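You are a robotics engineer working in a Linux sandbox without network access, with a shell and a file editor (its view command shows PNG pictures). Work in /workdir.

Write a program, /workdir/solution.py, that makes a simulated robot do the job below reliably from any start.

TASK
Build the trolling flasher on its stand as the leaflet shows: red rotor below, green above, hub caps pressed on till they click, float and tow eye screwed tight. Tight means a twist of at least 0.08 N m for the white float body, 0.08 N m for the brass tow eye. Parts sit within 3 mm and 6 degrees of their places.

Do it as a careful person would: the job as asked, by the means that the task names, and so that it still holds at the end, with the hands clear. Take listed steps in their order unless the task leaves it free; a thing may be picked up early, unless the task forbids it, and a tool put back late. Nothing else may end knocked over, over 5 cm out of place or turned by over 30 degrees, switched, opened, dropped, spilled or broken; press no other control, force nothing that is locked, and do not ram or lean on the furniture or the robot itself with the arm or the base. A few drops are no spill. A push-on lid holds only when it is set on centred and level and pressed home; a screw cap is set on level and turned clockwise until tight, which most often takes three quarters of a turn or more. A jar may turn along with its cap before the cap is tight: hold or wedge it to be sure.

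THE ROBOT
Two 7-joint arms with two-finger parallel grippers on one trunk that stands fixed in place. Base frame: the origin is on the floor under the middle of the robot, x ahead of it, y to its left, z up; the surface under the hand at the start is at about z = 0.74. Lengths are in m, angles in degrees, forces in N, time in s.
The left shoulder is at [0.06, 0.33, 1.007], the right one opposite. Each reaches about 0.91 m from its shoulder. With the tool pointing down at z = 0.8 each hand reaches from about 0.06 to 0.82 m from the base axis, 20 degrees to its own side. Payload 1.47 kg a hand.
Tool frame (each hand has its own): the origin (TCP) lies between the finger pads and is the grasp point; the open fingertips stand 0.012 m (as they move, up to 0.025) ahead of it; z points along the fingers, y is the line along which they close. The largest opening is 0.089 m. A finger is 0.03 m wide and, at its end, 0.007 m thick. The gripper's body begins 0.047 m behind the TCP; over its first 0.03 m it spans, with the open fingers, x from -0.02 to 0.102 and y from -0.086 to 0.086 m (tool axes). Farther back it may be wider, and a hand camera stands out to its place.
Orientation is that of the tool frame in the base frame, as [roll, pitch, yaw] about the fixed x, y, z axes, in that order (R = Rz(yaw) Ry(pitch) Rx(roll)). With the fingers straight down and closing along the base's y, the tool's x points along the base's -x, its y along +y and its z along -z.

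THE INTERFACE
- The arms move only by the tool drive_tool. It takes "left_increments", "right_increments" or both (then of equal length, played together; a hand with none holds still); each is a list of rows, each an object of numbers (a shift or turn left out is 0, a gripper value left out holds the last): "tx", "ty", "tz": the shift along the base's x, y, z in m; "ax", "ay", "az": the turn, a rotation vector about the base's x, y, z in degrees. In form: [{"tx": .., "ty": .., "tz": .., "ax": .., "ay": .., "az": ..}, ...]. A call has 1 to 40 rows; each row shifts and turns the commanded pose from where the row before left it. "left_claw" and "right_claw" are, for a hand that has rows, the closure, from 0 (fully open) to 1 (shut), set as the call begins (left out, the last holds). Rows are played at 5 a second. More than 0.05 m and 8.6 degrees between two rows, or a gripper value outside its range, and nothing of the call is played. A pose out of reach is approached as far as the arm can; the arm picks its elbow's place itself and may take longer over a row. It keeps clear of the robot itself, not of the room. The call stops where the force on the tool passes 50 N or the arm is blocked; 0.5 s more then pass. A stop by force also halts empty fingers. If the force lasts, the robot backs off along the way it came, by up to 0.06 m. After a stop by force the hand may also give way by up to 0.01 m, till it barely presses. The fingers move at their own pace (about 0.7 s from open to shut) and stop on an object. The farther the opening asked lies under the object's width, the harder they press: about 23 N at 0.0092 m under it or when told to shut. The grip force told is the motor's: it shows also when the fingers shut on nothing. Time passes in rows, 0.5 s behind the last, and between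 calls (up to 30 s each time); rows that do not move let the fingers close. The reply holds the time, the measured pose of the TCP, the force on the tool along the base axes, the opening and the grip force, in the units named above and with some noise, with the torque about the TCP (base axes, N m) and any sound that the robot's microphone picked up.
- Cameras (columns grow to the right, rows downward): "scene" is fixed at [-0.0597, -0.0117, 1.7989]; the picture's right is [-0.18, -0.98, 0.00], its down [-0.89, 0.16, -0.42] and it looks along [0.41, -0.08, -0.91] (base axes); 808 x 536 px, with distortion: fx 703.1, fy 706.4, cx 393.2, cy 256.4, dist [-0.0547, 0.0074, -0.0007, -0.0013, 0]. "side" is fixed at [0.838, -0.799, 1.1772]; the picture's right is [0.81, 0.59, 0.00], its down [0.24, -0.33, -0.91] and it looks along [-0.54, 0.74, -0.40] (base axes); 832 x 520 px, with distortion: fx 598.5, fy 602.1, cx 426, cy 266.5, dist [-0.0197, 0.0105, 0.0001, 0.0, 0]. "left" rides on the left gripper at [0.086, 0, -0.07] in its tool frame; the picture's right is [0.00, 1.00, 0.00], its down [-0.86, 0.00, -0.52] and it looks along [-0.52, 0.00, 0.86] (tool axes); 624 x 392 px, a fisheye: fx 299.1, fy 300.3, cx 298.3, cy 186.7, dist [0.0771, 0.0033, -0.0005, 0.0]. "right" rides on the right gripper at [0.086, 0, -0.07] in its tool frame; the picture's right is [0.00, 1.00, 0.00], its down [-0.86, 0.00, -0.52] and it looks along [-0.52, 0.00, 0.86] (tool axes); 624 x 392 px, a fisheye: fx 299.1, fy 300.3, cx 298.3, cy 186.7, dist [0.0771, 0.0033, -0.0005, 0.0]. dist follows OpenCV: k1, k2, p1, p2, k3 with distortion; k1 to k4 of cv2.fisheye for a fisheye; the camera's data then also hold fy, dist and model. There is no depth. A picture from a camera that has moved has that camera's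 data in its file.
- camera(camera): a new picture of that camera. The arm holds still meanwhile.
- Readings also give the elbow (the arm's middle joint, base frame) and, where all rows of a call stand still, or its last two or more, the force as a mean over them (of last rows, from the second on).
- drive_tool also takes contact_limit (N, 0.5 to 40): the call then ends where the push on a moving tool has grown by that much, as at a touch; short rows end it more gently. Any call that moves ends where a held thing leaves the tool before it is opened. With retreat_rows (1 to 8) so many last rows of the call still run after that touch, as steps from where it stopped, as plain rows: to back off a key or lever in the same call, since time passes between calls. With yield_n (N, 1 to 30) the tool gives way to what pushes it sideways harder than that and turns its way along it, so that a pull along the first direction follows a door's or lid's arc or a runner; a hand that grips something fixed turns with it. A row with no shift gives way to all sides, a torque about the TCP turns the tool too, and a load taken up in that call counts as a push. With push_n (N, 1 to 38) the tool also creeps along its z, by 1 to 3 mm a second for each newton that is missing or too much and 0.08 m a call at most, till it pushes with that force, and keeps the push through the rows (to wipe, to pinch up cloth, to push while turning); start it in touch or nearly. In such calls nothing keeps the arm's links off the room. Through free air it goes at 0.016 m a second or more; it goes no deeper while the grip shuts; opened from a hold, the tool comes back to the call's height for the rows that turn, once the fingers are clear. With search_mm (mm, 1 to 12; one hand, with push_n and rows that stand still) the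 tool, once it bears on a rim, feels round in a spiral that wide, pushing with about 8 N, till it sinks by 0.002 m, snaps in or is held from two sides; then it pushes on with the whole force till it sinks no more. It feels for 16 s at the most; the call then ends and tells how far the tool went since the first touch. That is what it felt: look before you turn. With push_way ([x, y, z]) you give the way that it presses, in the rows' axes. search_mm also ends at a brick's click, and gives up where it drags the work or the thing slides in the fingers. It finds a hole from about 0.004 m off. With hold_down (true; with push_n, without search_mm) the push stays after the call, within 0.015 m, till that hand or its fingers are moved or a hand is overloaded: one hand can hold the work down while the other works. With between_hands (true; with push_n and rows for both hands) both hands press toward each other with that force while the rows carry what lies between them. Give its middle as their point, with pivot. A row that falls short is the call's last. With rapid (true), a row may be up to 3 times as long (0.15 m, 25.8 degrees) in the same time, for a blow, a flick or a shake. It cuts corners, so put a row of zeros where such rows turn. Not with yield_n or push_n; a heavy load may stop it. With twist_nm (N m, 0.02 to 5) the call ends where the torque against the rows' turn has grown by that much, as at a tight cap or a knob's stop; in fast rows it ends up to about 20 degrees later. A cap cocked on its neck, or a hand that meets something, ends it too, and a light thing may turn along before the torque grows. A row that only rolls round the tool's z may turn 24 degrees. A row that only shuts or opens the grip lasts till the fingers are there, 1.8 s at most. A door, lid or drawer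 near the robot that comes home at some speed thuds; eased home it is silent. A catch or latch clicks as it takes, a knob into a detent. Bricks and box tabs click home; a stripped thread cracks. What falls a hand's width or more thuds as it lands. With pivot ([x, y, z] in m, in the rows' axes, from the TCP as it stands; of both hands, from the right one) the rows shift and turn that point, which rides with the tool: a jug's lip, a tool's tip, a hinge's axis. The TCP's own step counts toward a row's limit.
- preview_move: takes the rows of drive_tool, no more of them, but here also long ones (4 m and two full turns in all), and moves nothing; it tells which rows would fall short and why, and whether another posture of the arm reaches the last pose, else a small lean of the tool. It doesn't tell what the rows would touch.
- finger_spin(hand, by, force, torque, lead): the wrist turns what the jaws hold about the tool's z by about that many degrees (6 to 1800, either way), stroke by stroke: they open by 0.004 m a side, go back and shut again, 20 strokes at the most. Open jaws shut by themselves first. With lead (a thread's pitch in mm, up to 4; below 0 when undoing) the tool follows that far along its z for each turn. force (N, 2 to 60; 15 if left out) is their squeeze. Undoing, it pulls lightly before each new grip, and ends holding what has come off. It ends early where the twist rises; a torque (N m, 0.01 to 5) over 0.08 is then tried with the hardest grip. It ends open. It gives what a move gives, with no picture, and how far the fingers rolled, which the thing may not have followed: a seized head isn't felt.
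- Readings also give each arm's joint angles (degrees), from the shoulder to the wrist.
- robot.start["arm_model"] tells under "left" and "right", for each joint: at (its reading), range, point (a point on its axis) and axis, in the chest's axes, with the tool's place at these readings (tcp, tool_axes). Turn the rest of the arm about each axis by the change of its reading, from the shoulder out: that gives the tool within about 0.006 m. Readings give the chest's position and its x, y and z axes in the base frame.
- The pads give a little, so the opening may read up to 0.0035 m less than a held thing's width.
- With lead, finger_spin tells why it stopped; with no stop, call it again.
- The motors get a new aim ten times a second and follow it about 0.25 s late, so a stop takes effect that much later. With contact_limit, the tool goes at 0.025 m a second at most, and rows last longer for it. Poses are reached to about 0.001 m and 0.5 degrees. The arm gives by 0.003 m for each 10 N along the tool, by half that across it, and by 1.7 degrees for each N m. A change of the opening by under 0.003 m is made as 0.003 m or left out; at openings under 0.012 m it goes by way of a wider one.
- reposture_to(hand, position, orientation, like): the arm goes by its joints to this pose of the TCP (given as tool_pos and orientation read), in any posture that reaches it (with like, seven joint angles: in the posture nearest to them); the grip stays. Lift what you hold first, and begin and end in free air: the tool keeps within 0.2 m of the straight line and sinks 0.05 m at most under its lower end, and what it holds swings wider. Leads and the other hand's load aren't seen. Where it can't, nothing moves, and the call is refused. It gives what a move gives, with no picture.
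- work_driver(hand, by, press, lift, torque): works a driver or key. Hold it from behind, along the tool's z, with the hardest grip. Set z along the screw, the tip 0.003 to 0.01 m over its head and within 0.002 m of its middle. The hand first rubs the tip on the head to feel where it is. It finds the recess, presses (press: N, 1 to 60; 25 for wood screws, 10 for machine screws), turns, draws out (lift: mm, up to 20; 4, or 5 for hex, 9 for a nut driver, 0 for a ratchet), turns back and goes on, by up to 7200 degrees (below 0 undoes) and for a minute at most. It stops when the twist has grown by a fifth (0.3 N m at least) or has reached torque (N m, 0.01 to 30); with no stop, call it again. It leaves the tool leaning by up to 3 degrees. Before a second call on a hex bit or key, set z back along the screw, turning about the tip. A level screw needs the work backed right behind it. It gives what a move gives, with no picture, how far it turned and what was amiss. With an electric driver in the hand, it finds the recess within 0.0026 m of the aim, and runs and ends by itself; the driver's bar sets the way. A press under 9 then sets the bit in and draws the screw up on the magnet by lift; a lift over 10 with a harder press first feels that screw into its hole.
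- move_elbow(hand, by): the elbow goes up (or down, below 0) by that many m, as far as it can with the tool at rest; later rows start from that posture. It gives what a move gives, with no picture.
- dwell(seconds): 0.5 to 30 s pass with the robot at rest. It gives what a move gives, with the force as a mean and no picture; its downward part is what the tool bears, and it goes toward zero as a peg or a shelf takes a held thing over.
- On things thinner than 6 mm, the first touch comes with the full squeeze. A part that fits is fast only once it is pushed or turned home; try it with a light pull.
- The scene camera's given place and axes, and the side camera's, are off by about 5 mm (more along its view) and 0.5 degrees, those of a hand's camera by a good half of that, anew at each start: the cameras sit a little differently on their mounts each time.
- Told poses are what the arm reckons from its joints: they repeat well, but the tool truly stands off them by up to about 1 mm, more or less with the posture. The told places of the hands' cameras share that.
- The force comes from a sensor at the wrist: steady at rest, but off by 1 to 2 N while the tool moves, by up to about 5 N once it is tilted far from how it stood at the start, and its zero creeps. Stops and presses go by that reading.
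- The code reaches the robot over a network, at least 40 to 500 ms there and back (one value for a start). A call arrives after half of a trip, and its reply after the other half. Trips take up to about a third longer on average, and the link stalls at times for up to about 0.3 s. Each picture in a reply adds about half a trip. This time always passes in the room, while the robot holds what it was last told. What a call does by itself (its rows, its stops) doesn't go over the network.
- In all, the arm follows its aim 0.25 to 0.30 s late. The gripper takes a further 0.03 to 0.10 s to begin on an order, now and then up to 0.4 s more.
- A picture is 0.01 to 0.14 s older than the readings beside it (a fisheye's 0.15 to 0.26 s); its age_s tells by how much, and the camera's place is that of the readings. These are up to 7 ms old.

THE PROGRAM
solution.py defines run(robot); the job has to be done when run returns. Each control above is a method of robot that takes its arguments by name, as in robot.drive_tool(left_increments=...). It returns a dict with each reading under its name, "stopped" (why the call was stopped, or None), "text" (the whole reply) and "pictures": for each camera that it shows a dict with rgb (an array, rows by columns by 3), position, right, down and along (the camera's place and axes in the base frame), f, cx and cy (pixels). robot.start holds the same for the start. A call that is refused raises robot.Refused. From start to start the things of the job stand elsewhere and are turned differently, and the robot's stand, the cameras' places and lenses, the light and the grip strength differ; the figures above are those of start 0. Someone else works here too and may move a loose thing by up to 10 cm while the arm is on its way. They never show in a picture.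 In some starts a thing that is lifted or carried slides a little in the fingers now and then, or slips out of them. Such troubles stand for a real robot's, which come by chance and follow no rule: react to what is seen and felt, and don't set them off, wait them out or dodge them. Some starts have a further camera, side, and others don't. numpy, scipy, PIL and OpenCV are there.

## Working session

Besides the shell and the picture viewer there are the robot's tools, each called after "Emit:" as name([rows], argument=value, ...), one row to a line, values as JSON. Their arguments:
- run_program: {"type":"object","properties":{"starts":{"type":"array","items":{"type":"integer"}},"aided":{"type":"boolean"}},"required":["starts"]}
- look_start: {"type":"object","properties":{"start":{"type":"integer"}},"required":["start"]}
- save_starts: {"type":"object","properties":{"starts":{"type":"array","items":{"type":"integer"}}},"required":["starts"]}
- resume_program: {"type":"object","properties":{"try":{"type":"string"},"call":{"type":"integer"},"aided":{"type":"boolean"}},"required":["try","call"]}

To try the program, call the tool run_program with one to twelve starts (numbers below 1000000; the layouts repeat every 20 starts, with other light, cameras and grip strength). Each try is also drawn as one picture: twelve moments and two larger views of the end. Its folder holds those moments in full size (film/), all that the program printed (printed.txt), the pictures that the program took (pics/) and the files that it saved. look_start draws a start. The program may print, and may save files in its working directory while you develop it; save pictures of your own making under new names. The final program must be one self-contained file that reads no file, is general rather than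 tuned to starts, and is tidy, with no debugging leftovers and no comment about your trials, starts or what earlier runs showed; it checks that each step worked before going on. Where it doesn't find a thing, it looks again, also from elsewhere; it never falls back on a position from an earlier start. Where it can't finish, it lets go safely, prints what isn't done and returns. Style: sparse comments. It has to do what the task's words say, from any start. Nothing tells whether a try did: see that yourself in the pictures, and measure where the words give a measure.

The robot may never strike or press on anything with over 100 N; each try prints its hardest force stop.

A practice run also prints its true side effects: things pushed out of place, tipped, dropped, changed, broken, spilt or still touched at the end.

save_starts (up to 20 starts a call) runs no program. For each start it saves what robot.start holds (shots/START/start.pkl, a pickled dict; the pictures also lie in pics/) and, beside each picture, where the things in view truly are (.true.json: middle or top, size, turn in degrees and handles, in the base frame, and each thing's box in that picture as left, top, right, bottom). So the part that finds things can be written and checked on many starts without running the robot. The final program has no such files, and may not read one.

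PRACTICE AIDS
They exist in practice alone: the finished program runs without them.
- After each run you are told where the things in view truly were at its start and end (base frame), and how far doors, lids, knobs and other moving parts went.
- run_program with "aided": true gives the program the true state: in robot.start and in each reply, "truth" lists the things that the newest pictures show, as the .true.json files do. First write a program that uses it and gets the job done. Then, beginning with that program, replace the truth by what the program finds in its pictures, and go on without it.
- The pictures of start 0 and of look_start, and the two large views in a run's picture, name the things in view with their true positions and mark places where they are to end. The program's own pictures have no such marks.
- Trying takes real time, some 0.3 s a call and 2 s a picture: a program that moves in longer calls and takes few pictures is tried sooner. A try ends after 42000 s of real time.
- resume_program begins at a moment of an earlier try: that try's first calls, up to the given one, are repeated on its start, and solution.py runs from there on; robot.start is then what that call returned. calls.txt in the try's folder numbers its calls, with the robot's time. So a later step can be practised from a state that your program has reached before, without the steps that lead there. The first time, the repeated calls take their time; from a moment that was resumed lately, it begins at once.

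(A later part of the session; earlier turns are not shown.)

```bash
cd /workdir; sed -n 1,360p src/l_job.py
```

```text
# ----------------------------------------------------------------- the job

PARKS = [(0.42, 0.38, 0.97), (0.36, 0.45, 1.0), (0.3, 0.42, 1.08), (0.3, 0.6, 1.0), (0.15, 0.62, 1.08)]
IN_HAND = (3, 0.6, 3, 1.5, 8, 1.5)
# Where a part is tried, one after the other, until it goes in.
PECKS = [0.9 * MM * math.sqrt(k) * turn(Z * 137.5 * k) @ X for k in range(14)]


def perch(x, y, z):
    return pointing_down(180, [x, y, z]) @ pose(turn(Y * 15))


def landmarks(shape, T):
    return apply(T, shape.cloud[::len(shape.cloud) // 30 + 1])


def borne_out(verdict, colours=0.7, edges=0.35):
    return verdict[1] > colours and verdict[2] > edges


def fit_held(hand, views, play):
    """The held part's pose, with the views' offsets. Where it does not fit at once, it has slid along the pads."""
    kind, T, axes = hand.held, hand.T @ hand.grip, hand.T[:3, :3]
    pads = apply(hand.T, Z * 0.018)

    def fit(start):
        S, offsets = refine(kind.shape, start, views, (8, 4, 3, 2, 2), IN_HAND, axes, play, apply(inv(start), pads))
        return judge(kind.shape, S, views, offsets), unspun(kind, S, T), offsets

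    best = fit(T)
    if not borne_out(best[0], 0.88, 0.6):
        slid = np.array([shifted(turned(T, turn(axes[:, 1] * a), pads), axes @ [x, 0, z] * MM)
                         for x, z, a in box(range(-8, 9, 4), range(-4, 13, 4), (-12, 0, 12))])
        merits = rough_merit(kind, slid[:, :3, :3], slid[:, :3, :3] @ kind.core + slid[:, :3, 3], views)
        other = max((fit(S) for S in slid[np.argsort(-merits)[:4]]), key=lambda found: found[0][0])
        note('slid?', best[0][:3], other[0][:3], gap(other[1], T))
        if other[0][0] > best[0][0] + 0.15 * abs(best[0][0]) and other[0][2] > best[0][2] + 0.03:
            best = other
    note('grip', hand.name, (apply(best[1] @ inv(T), pads) - pads) @ axes / MM, turn_of(best[1] @ inv(T)) @ axes, 'judge', *best[0][1:3], 'opening', hand.opening)
    if not borne_out(best[0], 0.45, 0.3):
        raise Setback(f'the {kind.name} is not to be made out in the fingers')
    return best[1:]


def present_grasp(hand):
    return Grasps([(inv(hand.grip), hand.width, 0, True, 0)])


def over(hand, seat, height):
    """The tool's pose that holds the part at this height over the seat."""
    return shifted(seat, seat[:3, 2] * height) @ inv(hand.grip)


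def height_over(hand, seat):
    return apply(inv(seat) @ hand.T, hand.grip[:3, 3])[2]


def swivel_opening(hand):
    """How far the fingers open to be clear of their part, also while they turn round it."""
    return hand.width + {'eye': 34, 'float': 10}.get(hand.held.sort, 2 * LEEWAY)


def moved_much(kind, A, B):
    return norm(apply(A, kind.core) - apply(B, kind.core)) > 3 * MM or gap(A, B)[1] > 6


class Job:
    def __init__(self, robot):
        self.rig = Rig(robot)
        self.hands = list(self.rig.hands.values())
        self.room, self.tower, self.loose = None, Tower(None), []
        self.surveys, self.surveyed, self.undone = 0, False, []
        self.offered, self.unseen, self.slack = None, False, False
        self.start_afresh()

    def start_afresh(self):
        self.setbacks, self.since, self.misses, self.fastened = 0, 0, [], False
        for hand in self.hands:
            hand.tried = []

    @property
    def holder(self):
        return next((hand for hand in self.hands if hand.held), None)

    def bodies(self, but=None):
        """The parts, with the next one on its seat as long as it may be there unseen."""
        unseen = [(self.tower.wanted.shape, self.room.stand @ self.offered)] if self.unseen and not self.holder else []
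        return bodies_of(thing for thing in self.loose + self.tower.parts if thing is not but) + unseen

    def space(self, hand=None, but=None):
        return Space(self.room, self.bodies(but), [hand.other.stance()] if hand else [])

    # Moving about

    def follow(self, hand, goal, roundabout=False):
        legs = self.space(hand).route(hand, goal, roundabout)
        if roundabout: note('roundabout', hand.name, legs and len(legs))
        for T, q in legs or ():
            if q is None:
                hand.glide(T)
            else:
                hand.reposture(T, q)
        return legs is not None

    def park(self, hand, stances=()):
        """Takes the hand out of the way of these stances of the other arm."""
        for attempt in range(3):
            for T in self.space(hand).way_out(hand) if attempt == 2 else ():
                note('way out', hand.name, (T - hand.T)[:3, 3])
                hand.feel(T, 0.005, 5)
            for x, y, z in PARKS:
                goal = perch(x, y * hand.side, z)
                q = hand.chain.posture(goal)
                if q is not None and Space(self.room, self.bodies(), stances).clearance(hand.stance(goal, q), 0.03) > 0.025:
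                    if gap(hand.T, goal)[0] < 0.01 or self.follow(hand, goal, attempt > 0):
                        return

    def get_to(self, hand, goal):
        """Takes the hand to the goal if there is a way. The other makes way if it has to and holds nothing."""
        q = hand.chain.posture(goal)
        if q is None:
            return False
        there = hand.stance(goal, q)
        roomy = hand.other.held or Space(self.room, [], [hand.other.stance()]).from_others(there, 0.02) > 0.015
        if roomy and self.follow(hand, goal):
            return True
        if not hand.other.held:
            note('making way for', hand.name)
            self.park(hand.other, [there])
            if self.follow(hand, goal):
                return True
        note('by way of the park', hand.name)
        self.park(hand, [hand.other.stance()])
        return self.follow(hand, goal) or self.follow(hand, goal, True)

    def travel(self, hand, goal):
        if not self.get_to(hand, goal):
            raise Blocked(f'the {hand.name} hand has no free way')

    def open_up(self, hand):
        if hand.opening < OPEN - 2:
            for rise in (0, 0.02, 0.04, 0.07):
                T = shifted(hand.T, Z * rise)
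                if self.space(hand).clearance(hand.stance(T, opening=OPEN), 0.005) > 0.004:
                    break
            if rise:
                self.travel(hand, T)
            hand.jaws(OPEN)

    # Looking

    def look_at(self, hand, points, bodies, others=None, **wishes):
        """Takes the hand to where its camera shows the points."""
        self.open_up(hand)
        space = Space(self.room, self.bodies(), [] if others is None else others)
        banned = []
        while len(banned) < 6:
            goal = plan_look(hand, points, space, bodies + self.room.fixtures, banned, **wishes)
            if goal is None:
                break
            if self.follow(hand, goal) if hand.other.held else self.get_to(hand, goal):
                return
            note('viewpoint out of reach')
            banned.append(goal)
        raise Blocked('there is no place to look from')

    def view(self, hand, but=None):
        view = hand.look()
        view.blockers = self.room.fixtures + self.bodies(but)
        for shape, T in self.bodies(but) + [(STAND, self.room.stand)]:
            view.claim(shape, T)
        return view

    def scene(self):
        picture = self.rig.robot.camera(camera='scene')['pictures']['scene']
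        return View(picture, colour_cast([picture['rgb']]))

    def find_trays(self):
        views = []
        for x, y in ((0.42, 0.38), (0.48, 0.27), (0.35, 0.22)):
            for hand in self.hands:
                goal = perch(x, y * hand.side, 0.97)
                hand.reposture(goal, hand.chain.posture(goal))
                views += hand.tune([hand.look()])
            ground = Ground(views + [self.scene()])
            if len(ground.trays()) == 2:
                self.room = self.tower.room = Room(ground)
                self.room.trays = [(TRAY, T) for T in ground.trays()]
                return
        raise Setback('the trays are not to be seen')

    def survey(self):
        """Looks over the whole table for the trays, the stand and the parts that are still loose."""
        if self.room is None:
            self.find_trays()
        views, spread = [], 1 + 0.25 * (self.surveys % 3)
        for hand, (_, tray) in zip(self.hands, self.room.trays):
            self.open_up(hand)
            own = []
            for x, y in ((-0.06, -0.15), (0.03, -0.15), (0.03, 0), (-0.06, 0), (-0.06, 0.15), (0.03, 0.15)):
                for z in (0.94, 0.98, 1.02):
                    goal = perch(*(tray[:2, 3] + spread * np.array([x, y * hand.side])), z)
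                    q = hand.chain.posture(goal)
                    if q is not None and self.space().clearance(hand.stance(goal, q), 0.02) > 0.015 and self.get_to(hand, goal):
                        own.append(hand.look())
                        break
            views += hand.tune(own) if self.room.stand is None else own
        self.surveys += 1
        self.map_table(views)
        for view in views:
            view.blockers = self.room.fixtures + bodies_of(self.tower.parts)
            for shape, T in [(STAND, self.room.stand)] + bodies_of(self.tower.parts):
                view.claim(shape, T)
        things = find_things([kind for kind in KINDS.values() if self.tower.needs(kind)], views, self.room)
        self.loose = [thing for thing in things if not self.tower.touches(thing.core)]
        self.surveyed = True
        note('survey', self.room.stand[:2, 3], heading(self.room.stand[:3, 0]), [(t.kind.name, (t.core * 1000).round().astype(int).tolist(), round(angle(t.T[:3, 2], Z)), round(t.merit)) for t in self.loose])

    def map_table(self, views):
        ground = Ground(views + [self.scene()])
        trays, stand = ground.trays(), ground.stand()
        if self.room.stand is None:
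            if len(trays) < 2 or stand is None:
                raise Lost('the trays or the stand are not to be seen')
            self.room = self.tower.room = Room(ground)
            self.room.stand = fit_flat(STAND, stand, views, (0, 90))[1]
        elif stand is not None and gap(stand, self.room.stand)[0] > 0.01:
            yaw = wrap(heading(stand[:3, 0]) - heading(self.room.stand[:3, 0]), 180)
            stand = pose(turn(Z * yaw) @ self.room.stand[:3, :3], stand[:3, 3])
            fits = fit_flat(STAND, stand, views, (0, -90 * np.sign(yaw))), fit_flat(STAND, self.room.stand, views, (0,))
            self.tower.move(max(fits, key=lambda fit: fit[0])[1] @ inv(self.room.stand))
            note('stand refitted', fits[0][0], fits[1][0], self.room.stand[:2, 3])
        if len(trays) == 2:
            self.room.fit_trays(trays, views)

    def two_views(self, points, but, rise):
        hand, views = self.hands[int(points[:, 1].mean() < self.room.stand[1, 3])], []
        for _ in range(2):
            side = views[0].eye - points.mean(0) if views else None
            hiders = bodies_of(thing for thing in self.loose + self.tower.parts if thing is not but)
            self.look_at(hand, points, hiders, side=side, apart_by=45, rise=rise)
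            views.append(self.view(hand, but))
        return views

    def missed(self, thing):
        return sum(norm(thing.core - place) < 0.015 for place in self.misses)

    def examine(self, thing, kind):
        """Measures a loose part from close by, and returns the views."""
        views = self.two_views(landmarks(thing.shape, thing.T), thing, 55)
        doubtful = kind.sort == 'eye' or self.missed(thing) or thing.merit == np.inf
        found = identify({kind, thing.kind}, thing.core, views, self.room, thing, doubtful)
        note('examined', found.kind.name, found.lie, found.merit, 'moved', (found.core - thing.core) / MM, 'tilt', angle(thing.T[:3, 2], Z), angle(found.T[:3, 2], Z), *judge(found.shape, found.T, views)[1:3])
        show('examine ' + thing.kind.name, views, [(found.shape, found.T)], apply(found.T, found.shape.middle), max(0.025, found.shape.radius * 1.2))
        if found.merit < 60:
            self.misses.append(thing.core)
            raise Lost(f'the {thing.kind.name} is not where it was')
        vars(thing).update(vars(found))
        return views

    def likely(self, kind):
        """The loose parts of a kind, or else those that it may have been mistaken for."""
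        ranked = sorted(self.loose, key=lambda thing: -thing.merit / (1 + self.missed(thing)))
        own = [thing for thing in ranked if thing.kind is kind][:self.tower.needs(kind)]
        alike = [thing for thing in ranked if thing.kind.colour == kind.colour and thing not in own
                 and sum(other.kind is thing.kind for other in ranked) > self.tower.needs(thing.kind)]
        return own or alike

    # Taking a part

    def grasp(self, hand, kind, grasps, g, goal, bodies, anyhow=False):
        """Goes in from the standoff and shuts the fingers on the part."""
        width, start = grasps.width[g], backed(goal, (goal[:3, 3] - hand.T[:3, 3]) @ goal[:3, 2])
        space = Space(self.room, bodies)
        gape = max((GAPE, GAPE + 1, GAPE + 2), key=lambda gape: 0.2 * gape + min(
            space.of_bodies(gripper(backed(goal, back), width + 2 * gape)[:1], 0.005) / MM for back in (0, 0.01)))
        hand.drive(line(hand.order, start, 0.02, 8), width + 2 * gape, rest=1)
        hand.feel(goal, 0.005, 5)
        note('at grasp', (hand.T[:3, 3] - goal[:3, 3]) @ goal[:3, :3] / MM, hand.force, 'gape', gape)
        if gap(hand.T, goal)[0] < 2.5 * MM:
            hand.jaws(0)
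            note('shut', hand.opening, 'of', width, hand.force, self.rig.reply[hand.name + '_grasp_force'])
            if hand.opening > 0.5 and (abs(hand.opening - width) < 2.5 or anyhow):
                hand.held, hand.grip, hand.width, hand.sets = kind, inv(grasps.T[g]), hand.opening, grasps.sets[g]
                return
            hand.jaws(max(width, hand.opening) + 2 * gape)
        hand.glide(start)
        raise Lost(f'the fingers missed the {kind.name}')

    def stand_off(self, hand, goal, width):
        """Takes the hand to the start of its way in, with the fingers as wide as there is room for."""
        goal = backed(goal, STANDOFF)
        q = hand.chain.posture(goal)
        if q is None:
            raise Setback(f'the {hand.name} arm does not reach')
        space = Space(self.room, self.bodies(), [hand.other.stance()] if hand.other.held else [])
        opening = next((o for o in (OPEN, 65, 45) if o > width + 2 * GAPE
                        and space.clearance(hand.stance(goal, q, o), 0.008) > 0.007), width + 2 * GAPE)
        if opening < hand.opening - 2:
            hand.jaws(opening)
        self.travel(hand, goal)

    def holds(self, thing, grasps):
        places = twins(thing.kind, thing.T) if grasps is grasps_of(thing.kind) else np.array([thing.T])
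        return {hand: Holds(hand, grasps, places, self.space(but=thing), False) for hand in self.hands}

    def last_look(self, hand, thing, views):
        """A part's pose as the hand that is about to take it sees it."""
        kind, view = thing.kind, self.view(hand, thing)
        if thing.lie == 'built':
            view.claimed[:] = 0
        reaches = (10,) * (thing.lie == 'built') + (5, 3, 2, 2)
        T, offsets = refine(kind.shape, thing.T, [view] + views, reaches, SLACKS[thing.lie], play=0.8)
        T = unspun(kind, shifted(T, offsets[0]), thing.T)
        verdict = judge(kind.shape, T, [view])
        note('last look', (apply(T, kind.core) - thing.core) / MM, gap(T, thing.T)[1], *verdict[1:3])
        show('last look', [view], [(kind.shape, T)], thing.core)
        if not borne_out(verdict, 0.5 if kind.sort == 'eye' else 0.65, 0.3):
            raise Lost(f'the {kind.name} has been moved')
        return T

    def pick(self, thing, views, plan):
        """Takes hold of a part as planned."""
        kind, (_, hand, grasps, g, place, purpose) = thing.kind, plan
        goal = place @ grasps.T[g]
        note('plan', plan[0], hand.name, 'width', grasps.width[g], 'q', grasps.cost[g], 'lean', angle(goal[:3, 2], -Z), purpose, 'model' if grasps is grasps_of(kind) else 'rough')
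        hand.tried.append(goal)
        self.stand_off(hand, goal, grasps.width[g])
        self.misses.append(thing.core)
        T = self.last_look(hand, thing, views)
        self.grasp(hand, kind, grasps, g, T @ inv(thing.T) @ goal, self.bodies(thing) + [(kind.shape, T)], purpose == 'move')
        self.loose.remove(thing)
        self.since = self.setbacks
        return hand

    def lift(self, hand):
        """Raises the held part off what it lies on, or off the rod."""
        low = apply(hand.T @ hand.grip, hand.held.shape.vertices)[:, 2].min()
        threaded = self.tower.parts and norm((hand.T @ hand.grip - self.room.stand)[:2, 3]) < 0.008
        hand.glide(shifted(hand.order, Z * max(LIFT, self.tower.top() + 0.012 - low if threaded else 0)))

    def ends(self, but=None):
        grasps, seats = grasps_of(self.tower.wanted), self.tower.seats()
        return {hand: Holds(hand, grasps, seats, self.space(but=but), True) for hand in self.hands}

    def fetch(self):
        """Picks up the next part. One that is hemmed in is first moved into the open."""
        kind, ends, hemmed = self.tower.wanted, self.ends(), []
        for thing in self.likely(kind):
            views = self.examine(thing, kind)
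            if thing.kind is kind:
                plan = plan_fetch(self.holds(thing, grasps_of(kind)), ends)
                if plan:
                    return self.lift(self.pick(thing, views, plan))
                note('no plan')
                hemmed.append((thing, views))
        for rough, (thing, views) in itertools.product((False, True), hemmed):
            grasps = rough_grasps(kind, thing.T) if rough else grasps_of(kind)
            plan = plan_pick(self.holds(thing, grasps), 'move', lambda hand: 0, lambda hand, g: (0,))
```

```bash
cd /workdir; sed -n 360,700p src/l_job.py
```

```text
            plan = plan_pick(self.holds(thing, grasps), 'move', lambda hand: 0, lambda hand, g: (0,))
            if plan:
                hand = self.pick(thing, views, plan)
                self.lift(hand)
                self.put_down(hand)
                raise Setback(f'the {kind.name} had to be moved into the open')
        raise Lost(f'there is no {kind.name} to be had')

    def put_down(self, hand):
        """Lays the held part where there is room, upright if the grip allows."""
        kind, space = hand.held, self.space()
        spots, ups = space.open_spots(), [*(kind.ups or [Z]), -hand.grip[2, :3]]
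        for drop, up in itertools.product((0.001, 0.005, 0.012), ups):
            places = rests(kind, up, spots, drop, space)
            found = len(places) and Holds(hand, present_grasp(hand), places, space, False).exact(0)
            if found and self.get_to(hand, shifted(found[1], Z * 0.03) @ inv(hand.grip)):
                hand.feel(shifted(hand.order, Z * -0.031), 0.003, 3)
                self.loose.append(Thing(kind, hand.T @ hand.grip, merit=np.inf))
                self.offered, self.unseen = None, False
                note('put down', found[1][:3, 3], 'up', up, 'drop', drop / MM, (hand.T @ hand.grip - found[1])[:3, 3] / MM)
                hand.let_go()
                return hand.glide(backed(hand.order, STANDOFF))
        raise Setback(f'there is no place to lay the {kind.name} down')

    def hand_over(self, giver):
        taker, kind, ends = giver.other, giver.held, self.ends()
        grasps = grasps_of(kind)
        found = taking_over(inv(giver.grip), giver.width, ends[taker])
        place = found and plan_meeting(giver, grasps.T[found[1]], grasps.width[found[1]], self.space())
        if place is None:
            self.put_down(giver)
            raise Setback(f'the {kind.name} cannot be handed over as it is held')
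        g = found[1]
        note('hand over', found[0], 'width', grasps.width[g], 'q', grasps.cost[g], 'at', place[:3, 3])
        self.open_up(taker)
        self.travel(giver, place @ inv(giver.grip))
        self.stand_off(taker, giver.T @ giver.grip @ grasps.T[g], grasps.width[g])
        views, before = [taker.look(), giver.look()], giver.T @ giver.grip
        T, offsets = fit_held(giver, views, 0.8)
        show('hand over', views, [(kind.shape, T)], apply(T, kind.core), 0.04)
        giver.grip = inv(giver.T) @ shifted(T, offsets[1])
        T = shifted(T, offsets[0])
        if moved_much(kind, giver.T @ giver.grip, before):
            if taking_over(inv(giver.grip), giver.width, ends[taker], g) is None:
                raise Setback(f'the {kind.name} has slid in the fingers')
            self.stand_off(taker, T @ grasps.T[g], grasps.width[g])
        self.grasp(taker, kind, grasps, g, T @ grasps.T[g], [(kind.shape, T)] + gripper(T @ inv(giver.grip), giver.opening))
        giver.let_go()
        giver.glide(backed(giver.order, STANDOFF))

    # Setting it on

    def seat_for(self, hand, seats):
        """The seat on which the hand can set its part as it holds it, or None."""
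        if hand.held.sort in SCREWED:
            seats = seats[np.abs(hand.chain.roll(seats @ inv(hand.grip))) < 45]
        found = hand.sets and len(seats) and Holds(hand, present_grasp(hand), seats, self.space(), True).exact(0)
        return found[1] if found else None

    def sight(self, views, loose):
        """Finds the tower in the views, and lines them up with the first. Returns how far off its model is."""
        F = pose(None, [*self.room.stand[:2, 3], self.tower.top()])
        shape, rest = self.tower.landmark(F)
        for view in views:
            view.blockers = rest + loose

        def fit(spin):
            T, offsets = refine(shape, F @ pose(turn(Z * spin)), views, (10, 5, 3, 2, 2), (4, 4, 0.7, 1, 1, 8), play=1.0,
                                pivot=np.zeros(3))
            return judge(shape, T, views, offsets), T, offsets

        best = fit(0)
        for spins in self.tower.spins():
            if not borne_out(best[0], 0.85, 0.62):
                other = max(map(fit, spins), key=lambda found: found[0][0])
                note('spun?', best[0][:3], other[0][:3], turn_of(other[1]))
                best = other if other[0][0] > best[0][0] + 0.02 * abs(best[0][0]) else best
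        verdict, T, offsets = best
        note('sight', (T[:3, 3] + offsets[0] - F[:3, 3]) / MM, turn_of(T), 'apart', (offsets[1] - offsets[0]) / MM, *verdict[1:3])
        if not borne_out(verdict, 0.62, 0.3):
            show('no tower', views, [(shape, T)], F[:3, 3], 0.06)
            raise Lost('the stand is not as it was')
        T = shifted(T, offsets[0])
        for view, offset in zip(views, offsets):
            view.trim = offsets[0] - offset
            view.T, view.blockers = shifted(view.T, view.trim), rest + [(shape, T)]
        return T @ inv(F)

    def aim(self, hand):
        """Measures the held part and the tower against each other. Returns the sighting and its views."""
        views = [hand.look(), hand.other.look()]
        D = self.sight(views, [(hand.held.shape, hand.T @ hand.grip)])
        hand.grip = inv(hand.T) @ fit_held(hand, views, 0.25)[0]
        show('aim ' + hand.held.name, views, [(hand.held.shape, hand.T @ hand.grip), views[0].blockers[-1]], apply(hand.T, hand.grip[:3, 3]), 0.035, 360)
        return D, views

    def watch(self, hand, seat):
        """Takes the other hand to where it sees the part go in, out of the way of all that follows."""
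        entry, T = self.tower.entry(), seat @ inv(hand.grip)
        mouth = apply(seat, Z * entry)
        poses = [shifted(T, Z * h) for h in np.linspace(0, entry + 0.035, 3 + int(entry / 0.02))]
        if hand.held.sort in SCREWED:
            poses += [turned(shifted(T, Z * h), turn(Z * a), mouth) for h in (0, 0.035) for a in range(-90, 91, 30) if a]
        self.look_at(hand.other, mouth + box((-0.005, 0.005), (-0.005, 0.005), (0, 0.004, 0.009)),
                     bodies_of(self.tower.parts) + gripper(shifted(T, Z * (entry + 0.004)), hand.width),
                     [hand.stance(S, opening=swivel_opening(hand)) for S in poses],
                     side=apply(hand.T, MOUNT[:3, 3]) - mouth, rise=30)

    def set_on(self, hand, nominal):
        kind, grip, above = hand.held, hand.grip, over(hand, nominal, self.tower.entry() + 0.022)
        if (backed(hand.other.T, 0.1) - self.room.stand)[1, 3] * hand.other.side < 0.03:
            self.park(hand.other, [hand.stance()])
        self.travel(hand, above)
        self.watch(hand, nominal)
        D, views = self.aim(hand)
        if gap(D @ nominal, nominal)[0] > 0.007 or kind.sort == 'vane' and abs(heading(D[:3, 0])) > 6:
            self.tower.follow(D)
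            raise Setback('the tower has shifted')
        if moved_much(kind, grip, hand.grip) and self.seat_for(hand, np.array([nominal])) is None:
            raise Setback(f'the {kind.name} has slid in the fingers')
        self.offered = inv(self.room.stand) @ nominal
        if not self.insert(hand, D @ nominal):
            hand.glide(shifted(hand.order, Z * 0.015))
            raise Setback(f'the {kind.name} does not go in')
        later = [hand.look(), hand.other.look()]
        for view, before in zip(later, views):
            view.T, view.blockers = shifted(view.T, before.trim), before.blockers
        T = self.find_on_tower(later, [D @ nominal], [0])
        if T is None and kind.sort == 'eye' and self.fastened:
            T = D @ nominal
        if T is None or not self.accept(T, D):
            self.tower.follow(D)
            if not self.mend():
                raise Lost(f'the {kind.name} is not in its place')

    def insert(self, hand, seat):
        """Brings the part home and lets go. Where it lands on the rim, it is tried round about. Tells whether it went in."""
        entry, screwed = self.tower.entry(), hand.held.sort in SCREWED
        hand.drive(line(hand.order, over(hand, seat, entry + 0.004), 0.01), rest=5 * screwed)
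        free = hand.force[2]
        note('before descent', apply(inv(seat) @ hand.T, hand.grip[:3, 3]) / MM, 'entry', entry / MM, 'lean', angle(hand.T[:3, 2], -Z), free)
        for offset in PECKS:
            place = shifted(seat, offset)
            if offset.any():
                raised, height = shifted(hand.order, Z * 0.003), max(height_over(hand, seat) + 0.003, entry + 0.002)
                hand.drive([raised] + line(raised, over(hand, place, height), 0.01, 8))
            mouth = over(hand, place, max(entry - 0.008, 0))
            hand.drive(line(hand.order, mouth, 0.0015) + line(mouth, over(hand, place, -0.002), 0.003), contact_limit=6)
            note('down', apply(inv(seat) @ hand.T, hand.grip[:3, 3]) / MM, hand.force)
            if screwed and self.screw_on(hand, seat, free):
                return True
            if not screwed and height_over(hand, seat) < entry - 0.003:
                self.push_home(hand, seat)
                return True
        return False

    def screw_on(self, hand, seat, free):
        """Screws the part down if it has taken the thread, so that a light pull feels the tower's weight."""
        turning, opening = Turning(hand, seat), swivel_opening(hand)
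        turns, deeper = (4.2, 0) if hand.held.sort == 'float' else (6, 0.006)
        turning.to(90, 8, 0.0015, twist_nm=0.1)
        down = hand.order
        hand.drive([shifted(down, Z * 0.0055)], rest=6)
        note('pulled', turning.reached, hand.force[2] - free)
        if hand.force[2] > free - 0.8:
            return False
        with hand.leaving(opening, seat[:3, 2] * 0.035):
            hand.drive([down])
            self.fastened = turning.screw(180, opening, turns, deeper)
        return True

    def push_home(self, hand, seat):
        """Pushes a part that has gone in onto its seat. One that jams on a rod slides down when it is let go."""
        sort, height, axis = hand.held.sort, height_over(hand, seat), seat[:3, 2]
        with hand.leaving(hand.width + 2 * LEEWAY, axis * 0.035):
            if sort == 'cap':
                self.fastened = self.press(hand, seat)
            elif sort in ('keel', 'vane') and height > 0.002:
                hand.feel(shifted(hand.order, axis * -(height + 0.004)), 0.0015, 13)
                note('pushed on', height_over(hand, seat) / MM, hand.force)

    def press(self, hand, seat):
        """Presses a cap on. Tells whether it clicked."""
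        for offset in PECKS[:5]:
            if height_over(hand, seat) > 0.004:
                hand.let_go(hand.width + 2 * LEEWAY + 2)
                hand.drive([shifted(hand.order, Z * 0.005)], rest=3)
                hand.feel(over(hand, shifted(seat, offset), 0.001), 0.003, 6)
                hand.jaws(0)
                note('freed', height_over(hand, seat) / MM, hand.opening)
        if height_over(hand, seat) > 0.004:
            return False
        self.rig.sounds = ''
        for limit in (22, 31, 40):
            hand.feel(shifted(hand.order, seat[:3, 2] * -0.036), 0.001, limit)
            note('pressed', limit, hand.T[:3, 3] / MM, self.rig.sounds)
            if 'snap' in self.rig.sounds or 'click' in self.rig.sounds:
                return True
        return False

    def tighten(self):
        """Turns the topmost part tight with a new grip: the float by its body, as its thin rod slips in the fingers."""
        part = self.tower.parts[-1]
        plans = {hand: plan_stroke(hand, part, self.space(but=part)) for hand in self.hands}
        hand = min(plans, key=lambda hand: plans[hand][0])
        (cost, stroke), (grasp, span) = plans[hand], WRENCHES[part.kind.sort]
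        note('wrench', hand.name, cost, stroke[0][1], stroke[-1][1])
        if cost == np.inf:
            raise Setback(f'the {part.kind.name} cannot be reached')
        self.park(hand.other, [hand.stance(T, q, OPEN) for T, q in stroke])
        self.stand_off(hand, stroke[0][0], grasp.width[0])
        shift = apply(self.last_look(hand, part, []), part.kind.core) - part.core
        T = shifted(part.T, shift)
        self.grasp(hand, part.kind, grasp, 0, shifted(stroke[0][0], shift), self.bodies(part))
        opening = swivel_opening(hand)
        with hand.leaving(opening, Z * 0.02):
            self.slack = not Turning(hand, T, span / 2).screw(span, opening, 5)
        hand.glide(backed(hand.order, STANDOFF))
        if self.slack:
            raise Setback(f'the {part.kind.name} does not get tight')
        self.start_afresh()

    # Checking

    def find_on_tower(self, views, seats, heights):
        """The pose of the next part, if the views show it on or over one of the seats."""
        kind, fits = self.tower.wanted, []
        lean = 4 if kind.sort == 'vane' else 2
        for seat, height in itertools.product(seats, heights):
            for spin in range(0, 180, 30) if kind.sort == 'eye' else [0]:
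                T = seat @ pose(turn(Z * spin), Z * height)
                for reaches in (8, 4, 3), (2, 2):
                    T, offsets = refine(kind.shape, T, views, reaches, (2, 2, 4, lean, lean, 15), play=0.4, pivot=np.zeros(3))
                    T = best_spin(kind, T, views) if kind.sort == 'hub' and reaches[0] > 2 else T
                fits.append((judge(kind.shape, T, views, offsets), T, seat))
        verdict, T, seat = max(fits, key=lambda fit: fit[0][0])
        note('on tower', kind.name, (inv(seat) @ T)[:3, 3] / MM, turn_of(inv(seat) @ T), *verdict[1:3])
        show('placed ' + kind.name, views, [(kind.shape, T), views[0].blockers[-1]], apply(seat, Z * 0.01), 0.04, 360)
        return T if borne_out(verdict, 0.5, 0.4) else None

    def accept(self, T, D):
        """Counts the next part as built if it sits, and is fast where it has to be."""
        kind = self.tower.wanted
        seat = min(self.tower.seats(), key=lambda seat: sum(gap(D @ seat, T)))
        unheard = kind.sort == 'cap' and not self.fastened
        if not sits(kind, T, D @ seat) or unheard and self.setbacks < 4:
            return False
        self.undone += [f'no click from the {kind.name}'] * unheard
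        spin = heading((inv(D) @ T @ inv(seat))[:3, 0]) if kind.sort in ('hub', 'eye') else 0
        self.tower.parts.append(Thing(kind, seat @ pose(turn(Z * spin)), 'built'))
        self.tower.follow(D)
        self.loose = [thing for thing in self.loose if not self.tower.touches(thing.core)]
        self.offered, self.unseen = None, False
        self.slack = kind.sort in SCREWED and not self.fastened
        self.start_afresh()
        return True

    def mend(self):
        """Looks whether the next part is on the tower, and goes on from there if it is."""
        kind, seats, entry = self.tower.wanted, self.tower.seats(), self.tower.entry()
        seats = seats if kind.sort == 'vane' else seats[:1]
        self.loose, self.unseen = [thing for thing in self.loose if thing.lie != 'built'], True
        views = self.two_views(np.vstack([apply(T, box((-0.01, 0.01), (-0.01, 0.01), (0.005, 0.012))) for T in seats]), None, 35)
        self.unseen = False
        for view in views:
            view.claimed[:] = 0
        D = self.sight(views, [(kind.shape, seats[0])] * (kind.sort != 'vane'))
        T = self.find_on_tower(views, D @ seats, np.arange(0, entry + 0.002, 0.007))
        if T is None:
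            self.tower.follow(D)
            return False
        if self.accept(T, D):
            return True
        thing, seat = Thing(kind, T, 'built'), D @ seats[0]
        self.loose = [thing] + [other for other in self.loose if norm(other.core - thing.core) > 0.012]
        plan = plan_fetch(self.holds(thing, grasps_of(kind)), self.ends(thing))
        if not plan:
            raise Lost(f'the {kind.name} is stuck on the tower')
        hand = self.pick(thing, views, plan)
        if kind.sort == 'cap' and plan.purpose == 'set' and height_over(hand, seat) < entry - 0.003:
            self.push_home(hand, seat)
        else:
            self.lift(hand)
        raise Setback(f'the {kind.name} did not sit right')

    # The whole of it

    def advance(self):
        """Takes the next part one stage further."""
        hand = self.holder
        if hand and (not self.surveyed or self.setbacks - self.since > 2):
            return self.put_down(hand)
        if not self.surveyed:
            return self.survey()
        checkpoint(self)
        if hand:
            seat = self.seat_for(hand, self.tower.seats())
            return self.hand_over(hand) if seat is None else self.set_on(hand, seat)
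        if self.slack and (self.setbacks < 3 or self.tower.complete):
            return self.tighten()
        if self.offered is None or not self.mend():
            self.fetch()

    def regroup(self):
        for hand in 2 * self.hands:
            self.park(hand, [hand.other.stance()])

    def withdraw(self, hand):
        for move in (self.put_down, self.park) if hand.held else (self.park,):
            try:
                move(hand)
            except (Setback, self.rig.robot.Refused):
                if hand.held:
                    hand.held = None
                    hand.feel(shifted(hand.order, Z * -0.3), 0.01, 4)
                    hand.let_go()

    def build(self):
        trouble, blocked = None, False
        while (self.slack or not self.tower.complete) and self.setbacks < 9:
            try:
                if blocked:
                    blocked = False
                    self.regroup()
                self.advance()
            except (Setback, self.rig.robot.Refused) as setback:
                note('SETBACK', type(setback).__name__, setback)
                trouble, self.setbacks = setback, self.setbacks + 1
                self.surveyed &= not isinstance(setback, Lost)
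                blocked, self.unseen = isinstance(setback, Blocked), self.offered is not None
        for hand in self.hands if self.room else ():
            self.withdraw(hand)
        left = [f'tightening the {part.kind.name}' for part in self.tower.parts[-1:] if self.slack]
        left += [name for name, _ in STEPS[len(self.tower.parts):]]
        if left:
            self.undone.append(', '.join(left) + f' ({trouble})')
        print('Not done: ' + '; '.join(self.undone) if self.undone else 'The flasher is built.')


def run(robot):
    resumed(Job, robot).build()
```

```bash
cd /workdir; cat dev/rv.sh; cat tmp/p1.py; cat dev/sub.py; cat dev/mk.sh dev/build.sh; cat dev/devtools.py; cat dev/logwrap.py
```

```text
#!/bin/bash
cd /workdir
for r in runs/$1*; do echo == ${r#runs/}; grep -E "SETBACK|pulled|way out|Traceback" $r/notes.txt | cut -c1-110 | sed 's/ c[0-9]*\]/]/'; echo -n "presses: "; grep -E "pressed|freed" $r/notes.txt | awk '{printf "%s %s %s; ", $4,$5,($NF=="snap"?"snap":"")}'; echo; echo -n "twists: "; awk '/stroke/{l=$0; s=1; next} /====|wrench|on tower|SETBACK/{if(s){split(l,a," "); printf "%s ",a[7]}; s=0} END{if(s){split(l,a," "); printf "%s ",a[7]}; print ""}' $r/notes.txt; echo -n "downs per descent: "; awk '/before descent/{if(n)printf "%d ",n; n=0} /\] down/{n++} END{print n}' $r/notes.txt; done
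import re,glob,sys
for d in sorted(glob.glob('runs/'+sys.argv[1]+'*')):
    L=open(d+'/notes.txt').read().split('\n'); idx=[i for i,l in enumerate(L) if 'before descent' in l]
    for i in idx:
        downs=[]; j=i+1
        while j<len(L) and not re.search('on tower|====',L[j]):
            if '] down' in L[j]: downs.append(re.findall(r'\[(.*?)\]',L[j])[1])
            j+=1
        if len(downs)>int(sys.argv[2]):
            step=next(l for l in L[i::-1] if '====' in l)
            print(d[5:],step[:60]); 
            for l in L[i-4:i+1]:
                if re.search(r'\] (sight|grip|before)',l): print('    ',l[:150])
            print('     downs',' | '.join(downs)); print('    ',L[j][:120])
def sub(f,a,b,n=1):
    f='/workdir/src/'+[x for x in __import__('os').listdir('/workdir/src') if x.startswith(f+'_')][0] if len(f)==1 else f
    s=open(f).read(); assert s.count(a)>=1,(f,a); open(f,'w').write(s.replace(a,b) if n==0 else s.replace(a,b,n))
def between(f,a,b,new):
    import os
    f='/workdir/src/'+[x for x in os.listdir('/workdir/src') if x.startswith(f+'_')][0] if len(f)==1 else f
    s=open(f).read(); i=s.index(a); j=s.index(b,i) if b else len(s); open(f,'w').write(s[:i]+new+s[j:])
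#!/bin/bash
cd /workdir; dev/build.sh; cat dev/sol.py "$@" dev/logwrap.py > solution.py; python -m pyflakes solution.py 2>/dev/null | head; python -c "import solution"
#!/bin/bash
cd /workdir; cat src/[a-z]_*.py dev/devtools.py > dev/sol.py


# ---- development only
import pickle as _pickle, time as _time, traceback as _tb, os as _os
_state = {'n': 0, 'time': 0, 'file': None, 'shown': 0}
_NAMED = {**{'kind ' + n: k for n, k in KINDS.items()}, **{'shape ' + n: k.shape for n, k in KINDS.items()},
          'STAND': STAND, 'TRAY': TRAY, 'KEEL_TRAY': KEEL_TRAY}


class _P(_pickle.Pickler):
    def persistent_id(self, o):
        if isinstance(o, (Kind, Shape)):
            return next((n for n, x in _NAMED.items() if x is o), None)


class _U(_pickle.Unpickler):
    def persistent_load(self, n):
        return _NAMED[n]

    def find_class(self, module, name):
        return globals()[name] if name in ('Thing', 'Room') else super().find_class(module, name)


def _plain(o):
    if isinstance(o, (Thing, Room)): return ('@' + type(o).__name__, _plain(o.__dict__))
    if isinstance(o, dict): return {k: _plain(v) for k, v in o.items()}
    if isinstance(o, (list, tuple)): return type(o)(_plain(v) for v in o)
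    return o


def _rich(o):
    if isinstance(o, tuple) and len(o) == 2 and isinstance(o[0], str) and o[0].startswith('@'):
        x = object.__new__(globals()[o[0][1:]]); x.__dict__.update(_rich(o[1])); return x
    if isinstance(o, dict): return {k: _rich(v) for k, v in o.items()}
    if isinstance(o, (list, tuple)): return type(o)(_rich(v) for v in o)
    return o


def save_state(f, o):
    with open(f, 'wb') as h: _P(h).dump(_plain(o))


def load_state(f):
    with open(f, 'rb') as h: return _rich(_U(h).load())


def note(*what):
    with np.printoptions(precision=2, suppress=True, linewidth=200):
        text = f"[{_state['n']} t{_state['time']:.0f} c{_time.process_time():.0f}] " + ' '.join(str(round(float(w), 2) if isinstance(w, (float, np.floating)) else w) for w in what)
    text = text.replace('np.float64', '')
    text = __import__('re').sub(r'(\.\d\d)\d+', r'\1', text)
    text = ' '.join(text.split(' ')) if '\n' in text else ' '.join(text.split())
    if _state['file']:
        with open(_state['file'], 'a') as f: print(text, file=f)
    elif _os.environ.get('NOTES'): print(text)


def _crop(c, T, half, n, items, gamma=0.75):
    a = unit(T - c.eye); up = Z if abs(a[2]) < 0.97 else -c.T[:3, 1]; r = unit(np.cross(a, up)); d = np.cross(a, r)
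    g = np.linspace(-half, half, n); A, B = np.meshgrid(g, g)
    uv = c.project(T + A.reshape(-1, 1) * r + B.reshape(-1, 1) * d).reshape(n, n, 2).astype(np.float32)
    im = (255 * (cv2.remap(c.rgb, uv[..., 0], uv[..., 1], cv2.INTER_CUBIC) / 255.) ** gamma).astype(np.uint8)
    for k, (shape, S) in enumerate(items):
        o = Outline(c, shape, S); P = apply(S, o.points) - c.eye; P = P * (norm(T - c.eye) / (P @ a))[:, None] + c.eye - T
        for p in P:
            x, y = (p @ r + half) / (2 * half) * (n - 1), (p @ d + half) / (2 * half) * (n - 1)
            cv2.circle(im, (int(x * 16), int(y * 16)), 10, [(0, 255, 255), (255, 255, 0), (255, 255, 255)][k % 3], -1, cv2.LINE_AA, 4)
    return im


def show(name, views, items, centre, half=0.04, n=300):
    if not _state['file']: return
    im = np.hstack([_crop(v, centre, half, n, items) for v in views])
    cv2.putText(im, f"{_state['n']} {name}", (2, 12), 0, 0.45, (255, 255, 255))
    _state['shown'] += 1
    cv2.imwrite(f"show_{_state['n']:04d}_{_state['shown']:03d}_{name.replace(' ', '_')}.jpg", im[..., ::-1], [cv2.IMWRITE_JPEG_QUALITY, 92])


def checkpoint(job):
    note('======== step', len(job.tower.parts), job.tower.complete or job.tower.wanted.name, [h.name for h in job.hands if h.held])
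    if _state['file']:
        save_state(f"state_{_state['n']:04d}.pkl", dict(room=job.room, loose=job.loose, parts=job.tower.parts, surveys=job.surveys, extra={k: getattr(job, k) for k in ('surveyed', 'setbacks', 'misses', 'fastened', 'offered', 'undone', 'unseen', 'slack', 'since')},
                   hands={h.name: {k: getattr(h, k) for k in ('mount', 'cast', 'bias', 'held', 'grip', 'width', 'sets', 'told', 'q', 'opening', 'sent', 'tried')} for h in job.hands}))


def resumed(make, robot):
    if not robot.start.get('time', 1) or not _os.path.exists('/workdir/tmp/resume.txt'):
        return make(robot)
    import glob
    name, n = open('/workdir/tmp/resume.txt').read().split()
    now, robot.start = robot.start, _pickle.load(open(f'/workdir/shots/{int(name.split("start")[1].split("_")[0]) % 20}/start.pkl', 'rb'))
    with open(f'/workdir/runs/{name}/log.pkl', 'rb') as f:
        first = _pickle.load(f)[2]
    if 'arm_model' in first: robot.start = first
    job, state = make(robot), load_state(f'/workdir/runs/{name}/state_{int(n):04d}.pkl')
    job.room = job.tower.room = state['room']
    job.loose, job.tower.parts, job.surveys = state['loose'], state['parts'], state['surveys']
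    job.__dict__.update(state.get('extra', {'surveyed': True}))
    for h in job.hands: h.__dict__.update({'sent': state['hands'][h.name]['told'], **state['hands'][h.name]})
    job.rig.call('dwell', seconds=0.5)
    return job


# ---- development only


_CAP = 2800


class _Logged:
    def __init__(self, robot):
        self.robot, self.Refused, self.start = robot, robot.Refused, robot.start
        self.file = open('log.pkl', 'wb')
        self.n = 0
        self.keep('start', {}, robot.start)

    def keep(self, name, args, reply):
        if isinstance(reply, dict):
            reply = dict(reply)
            if 'pictures' in reply:
                reply['pictures'] = {k: {a: b for a, b in v.items() if a != 'rgb'} for k, v in reply['pictures'].items()}
        _pickle.dump((name, args, reply, _time.process_time()), self.file)
        self.file.flush()

    def __getattr__(self, name):
        def call(**args):
            try:
                reply = getattr(self.robot, name)(**args)
            except self.robot.Refused as e:
                self.keep(name, args, str(e))
                self.n += 1
                raise
            self.keep(name, args, reply)
            self.n += 1
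            if isinstance(reply, dict) and 'time' in reply:
                _state['time'] = reply['time']
            _state['n'] = self.n
            if _state['time'] > _CAP:
                raise TimeoutError('development time cap')
            return reply
        return call


_run = run


def run(robot):
    _state['file'] = 'notes.txt'
    try:
        _run(_Logged(robot))
    except Exception:
        note(_tb.format_exc())
        print(_tb.format_exc()[-700:])
    import resource
    print('cpu', round(_time.process_time()), 'calls', _state['n'], 'MB', resource.getrusage(0).ru_maxrss // 1024)
```

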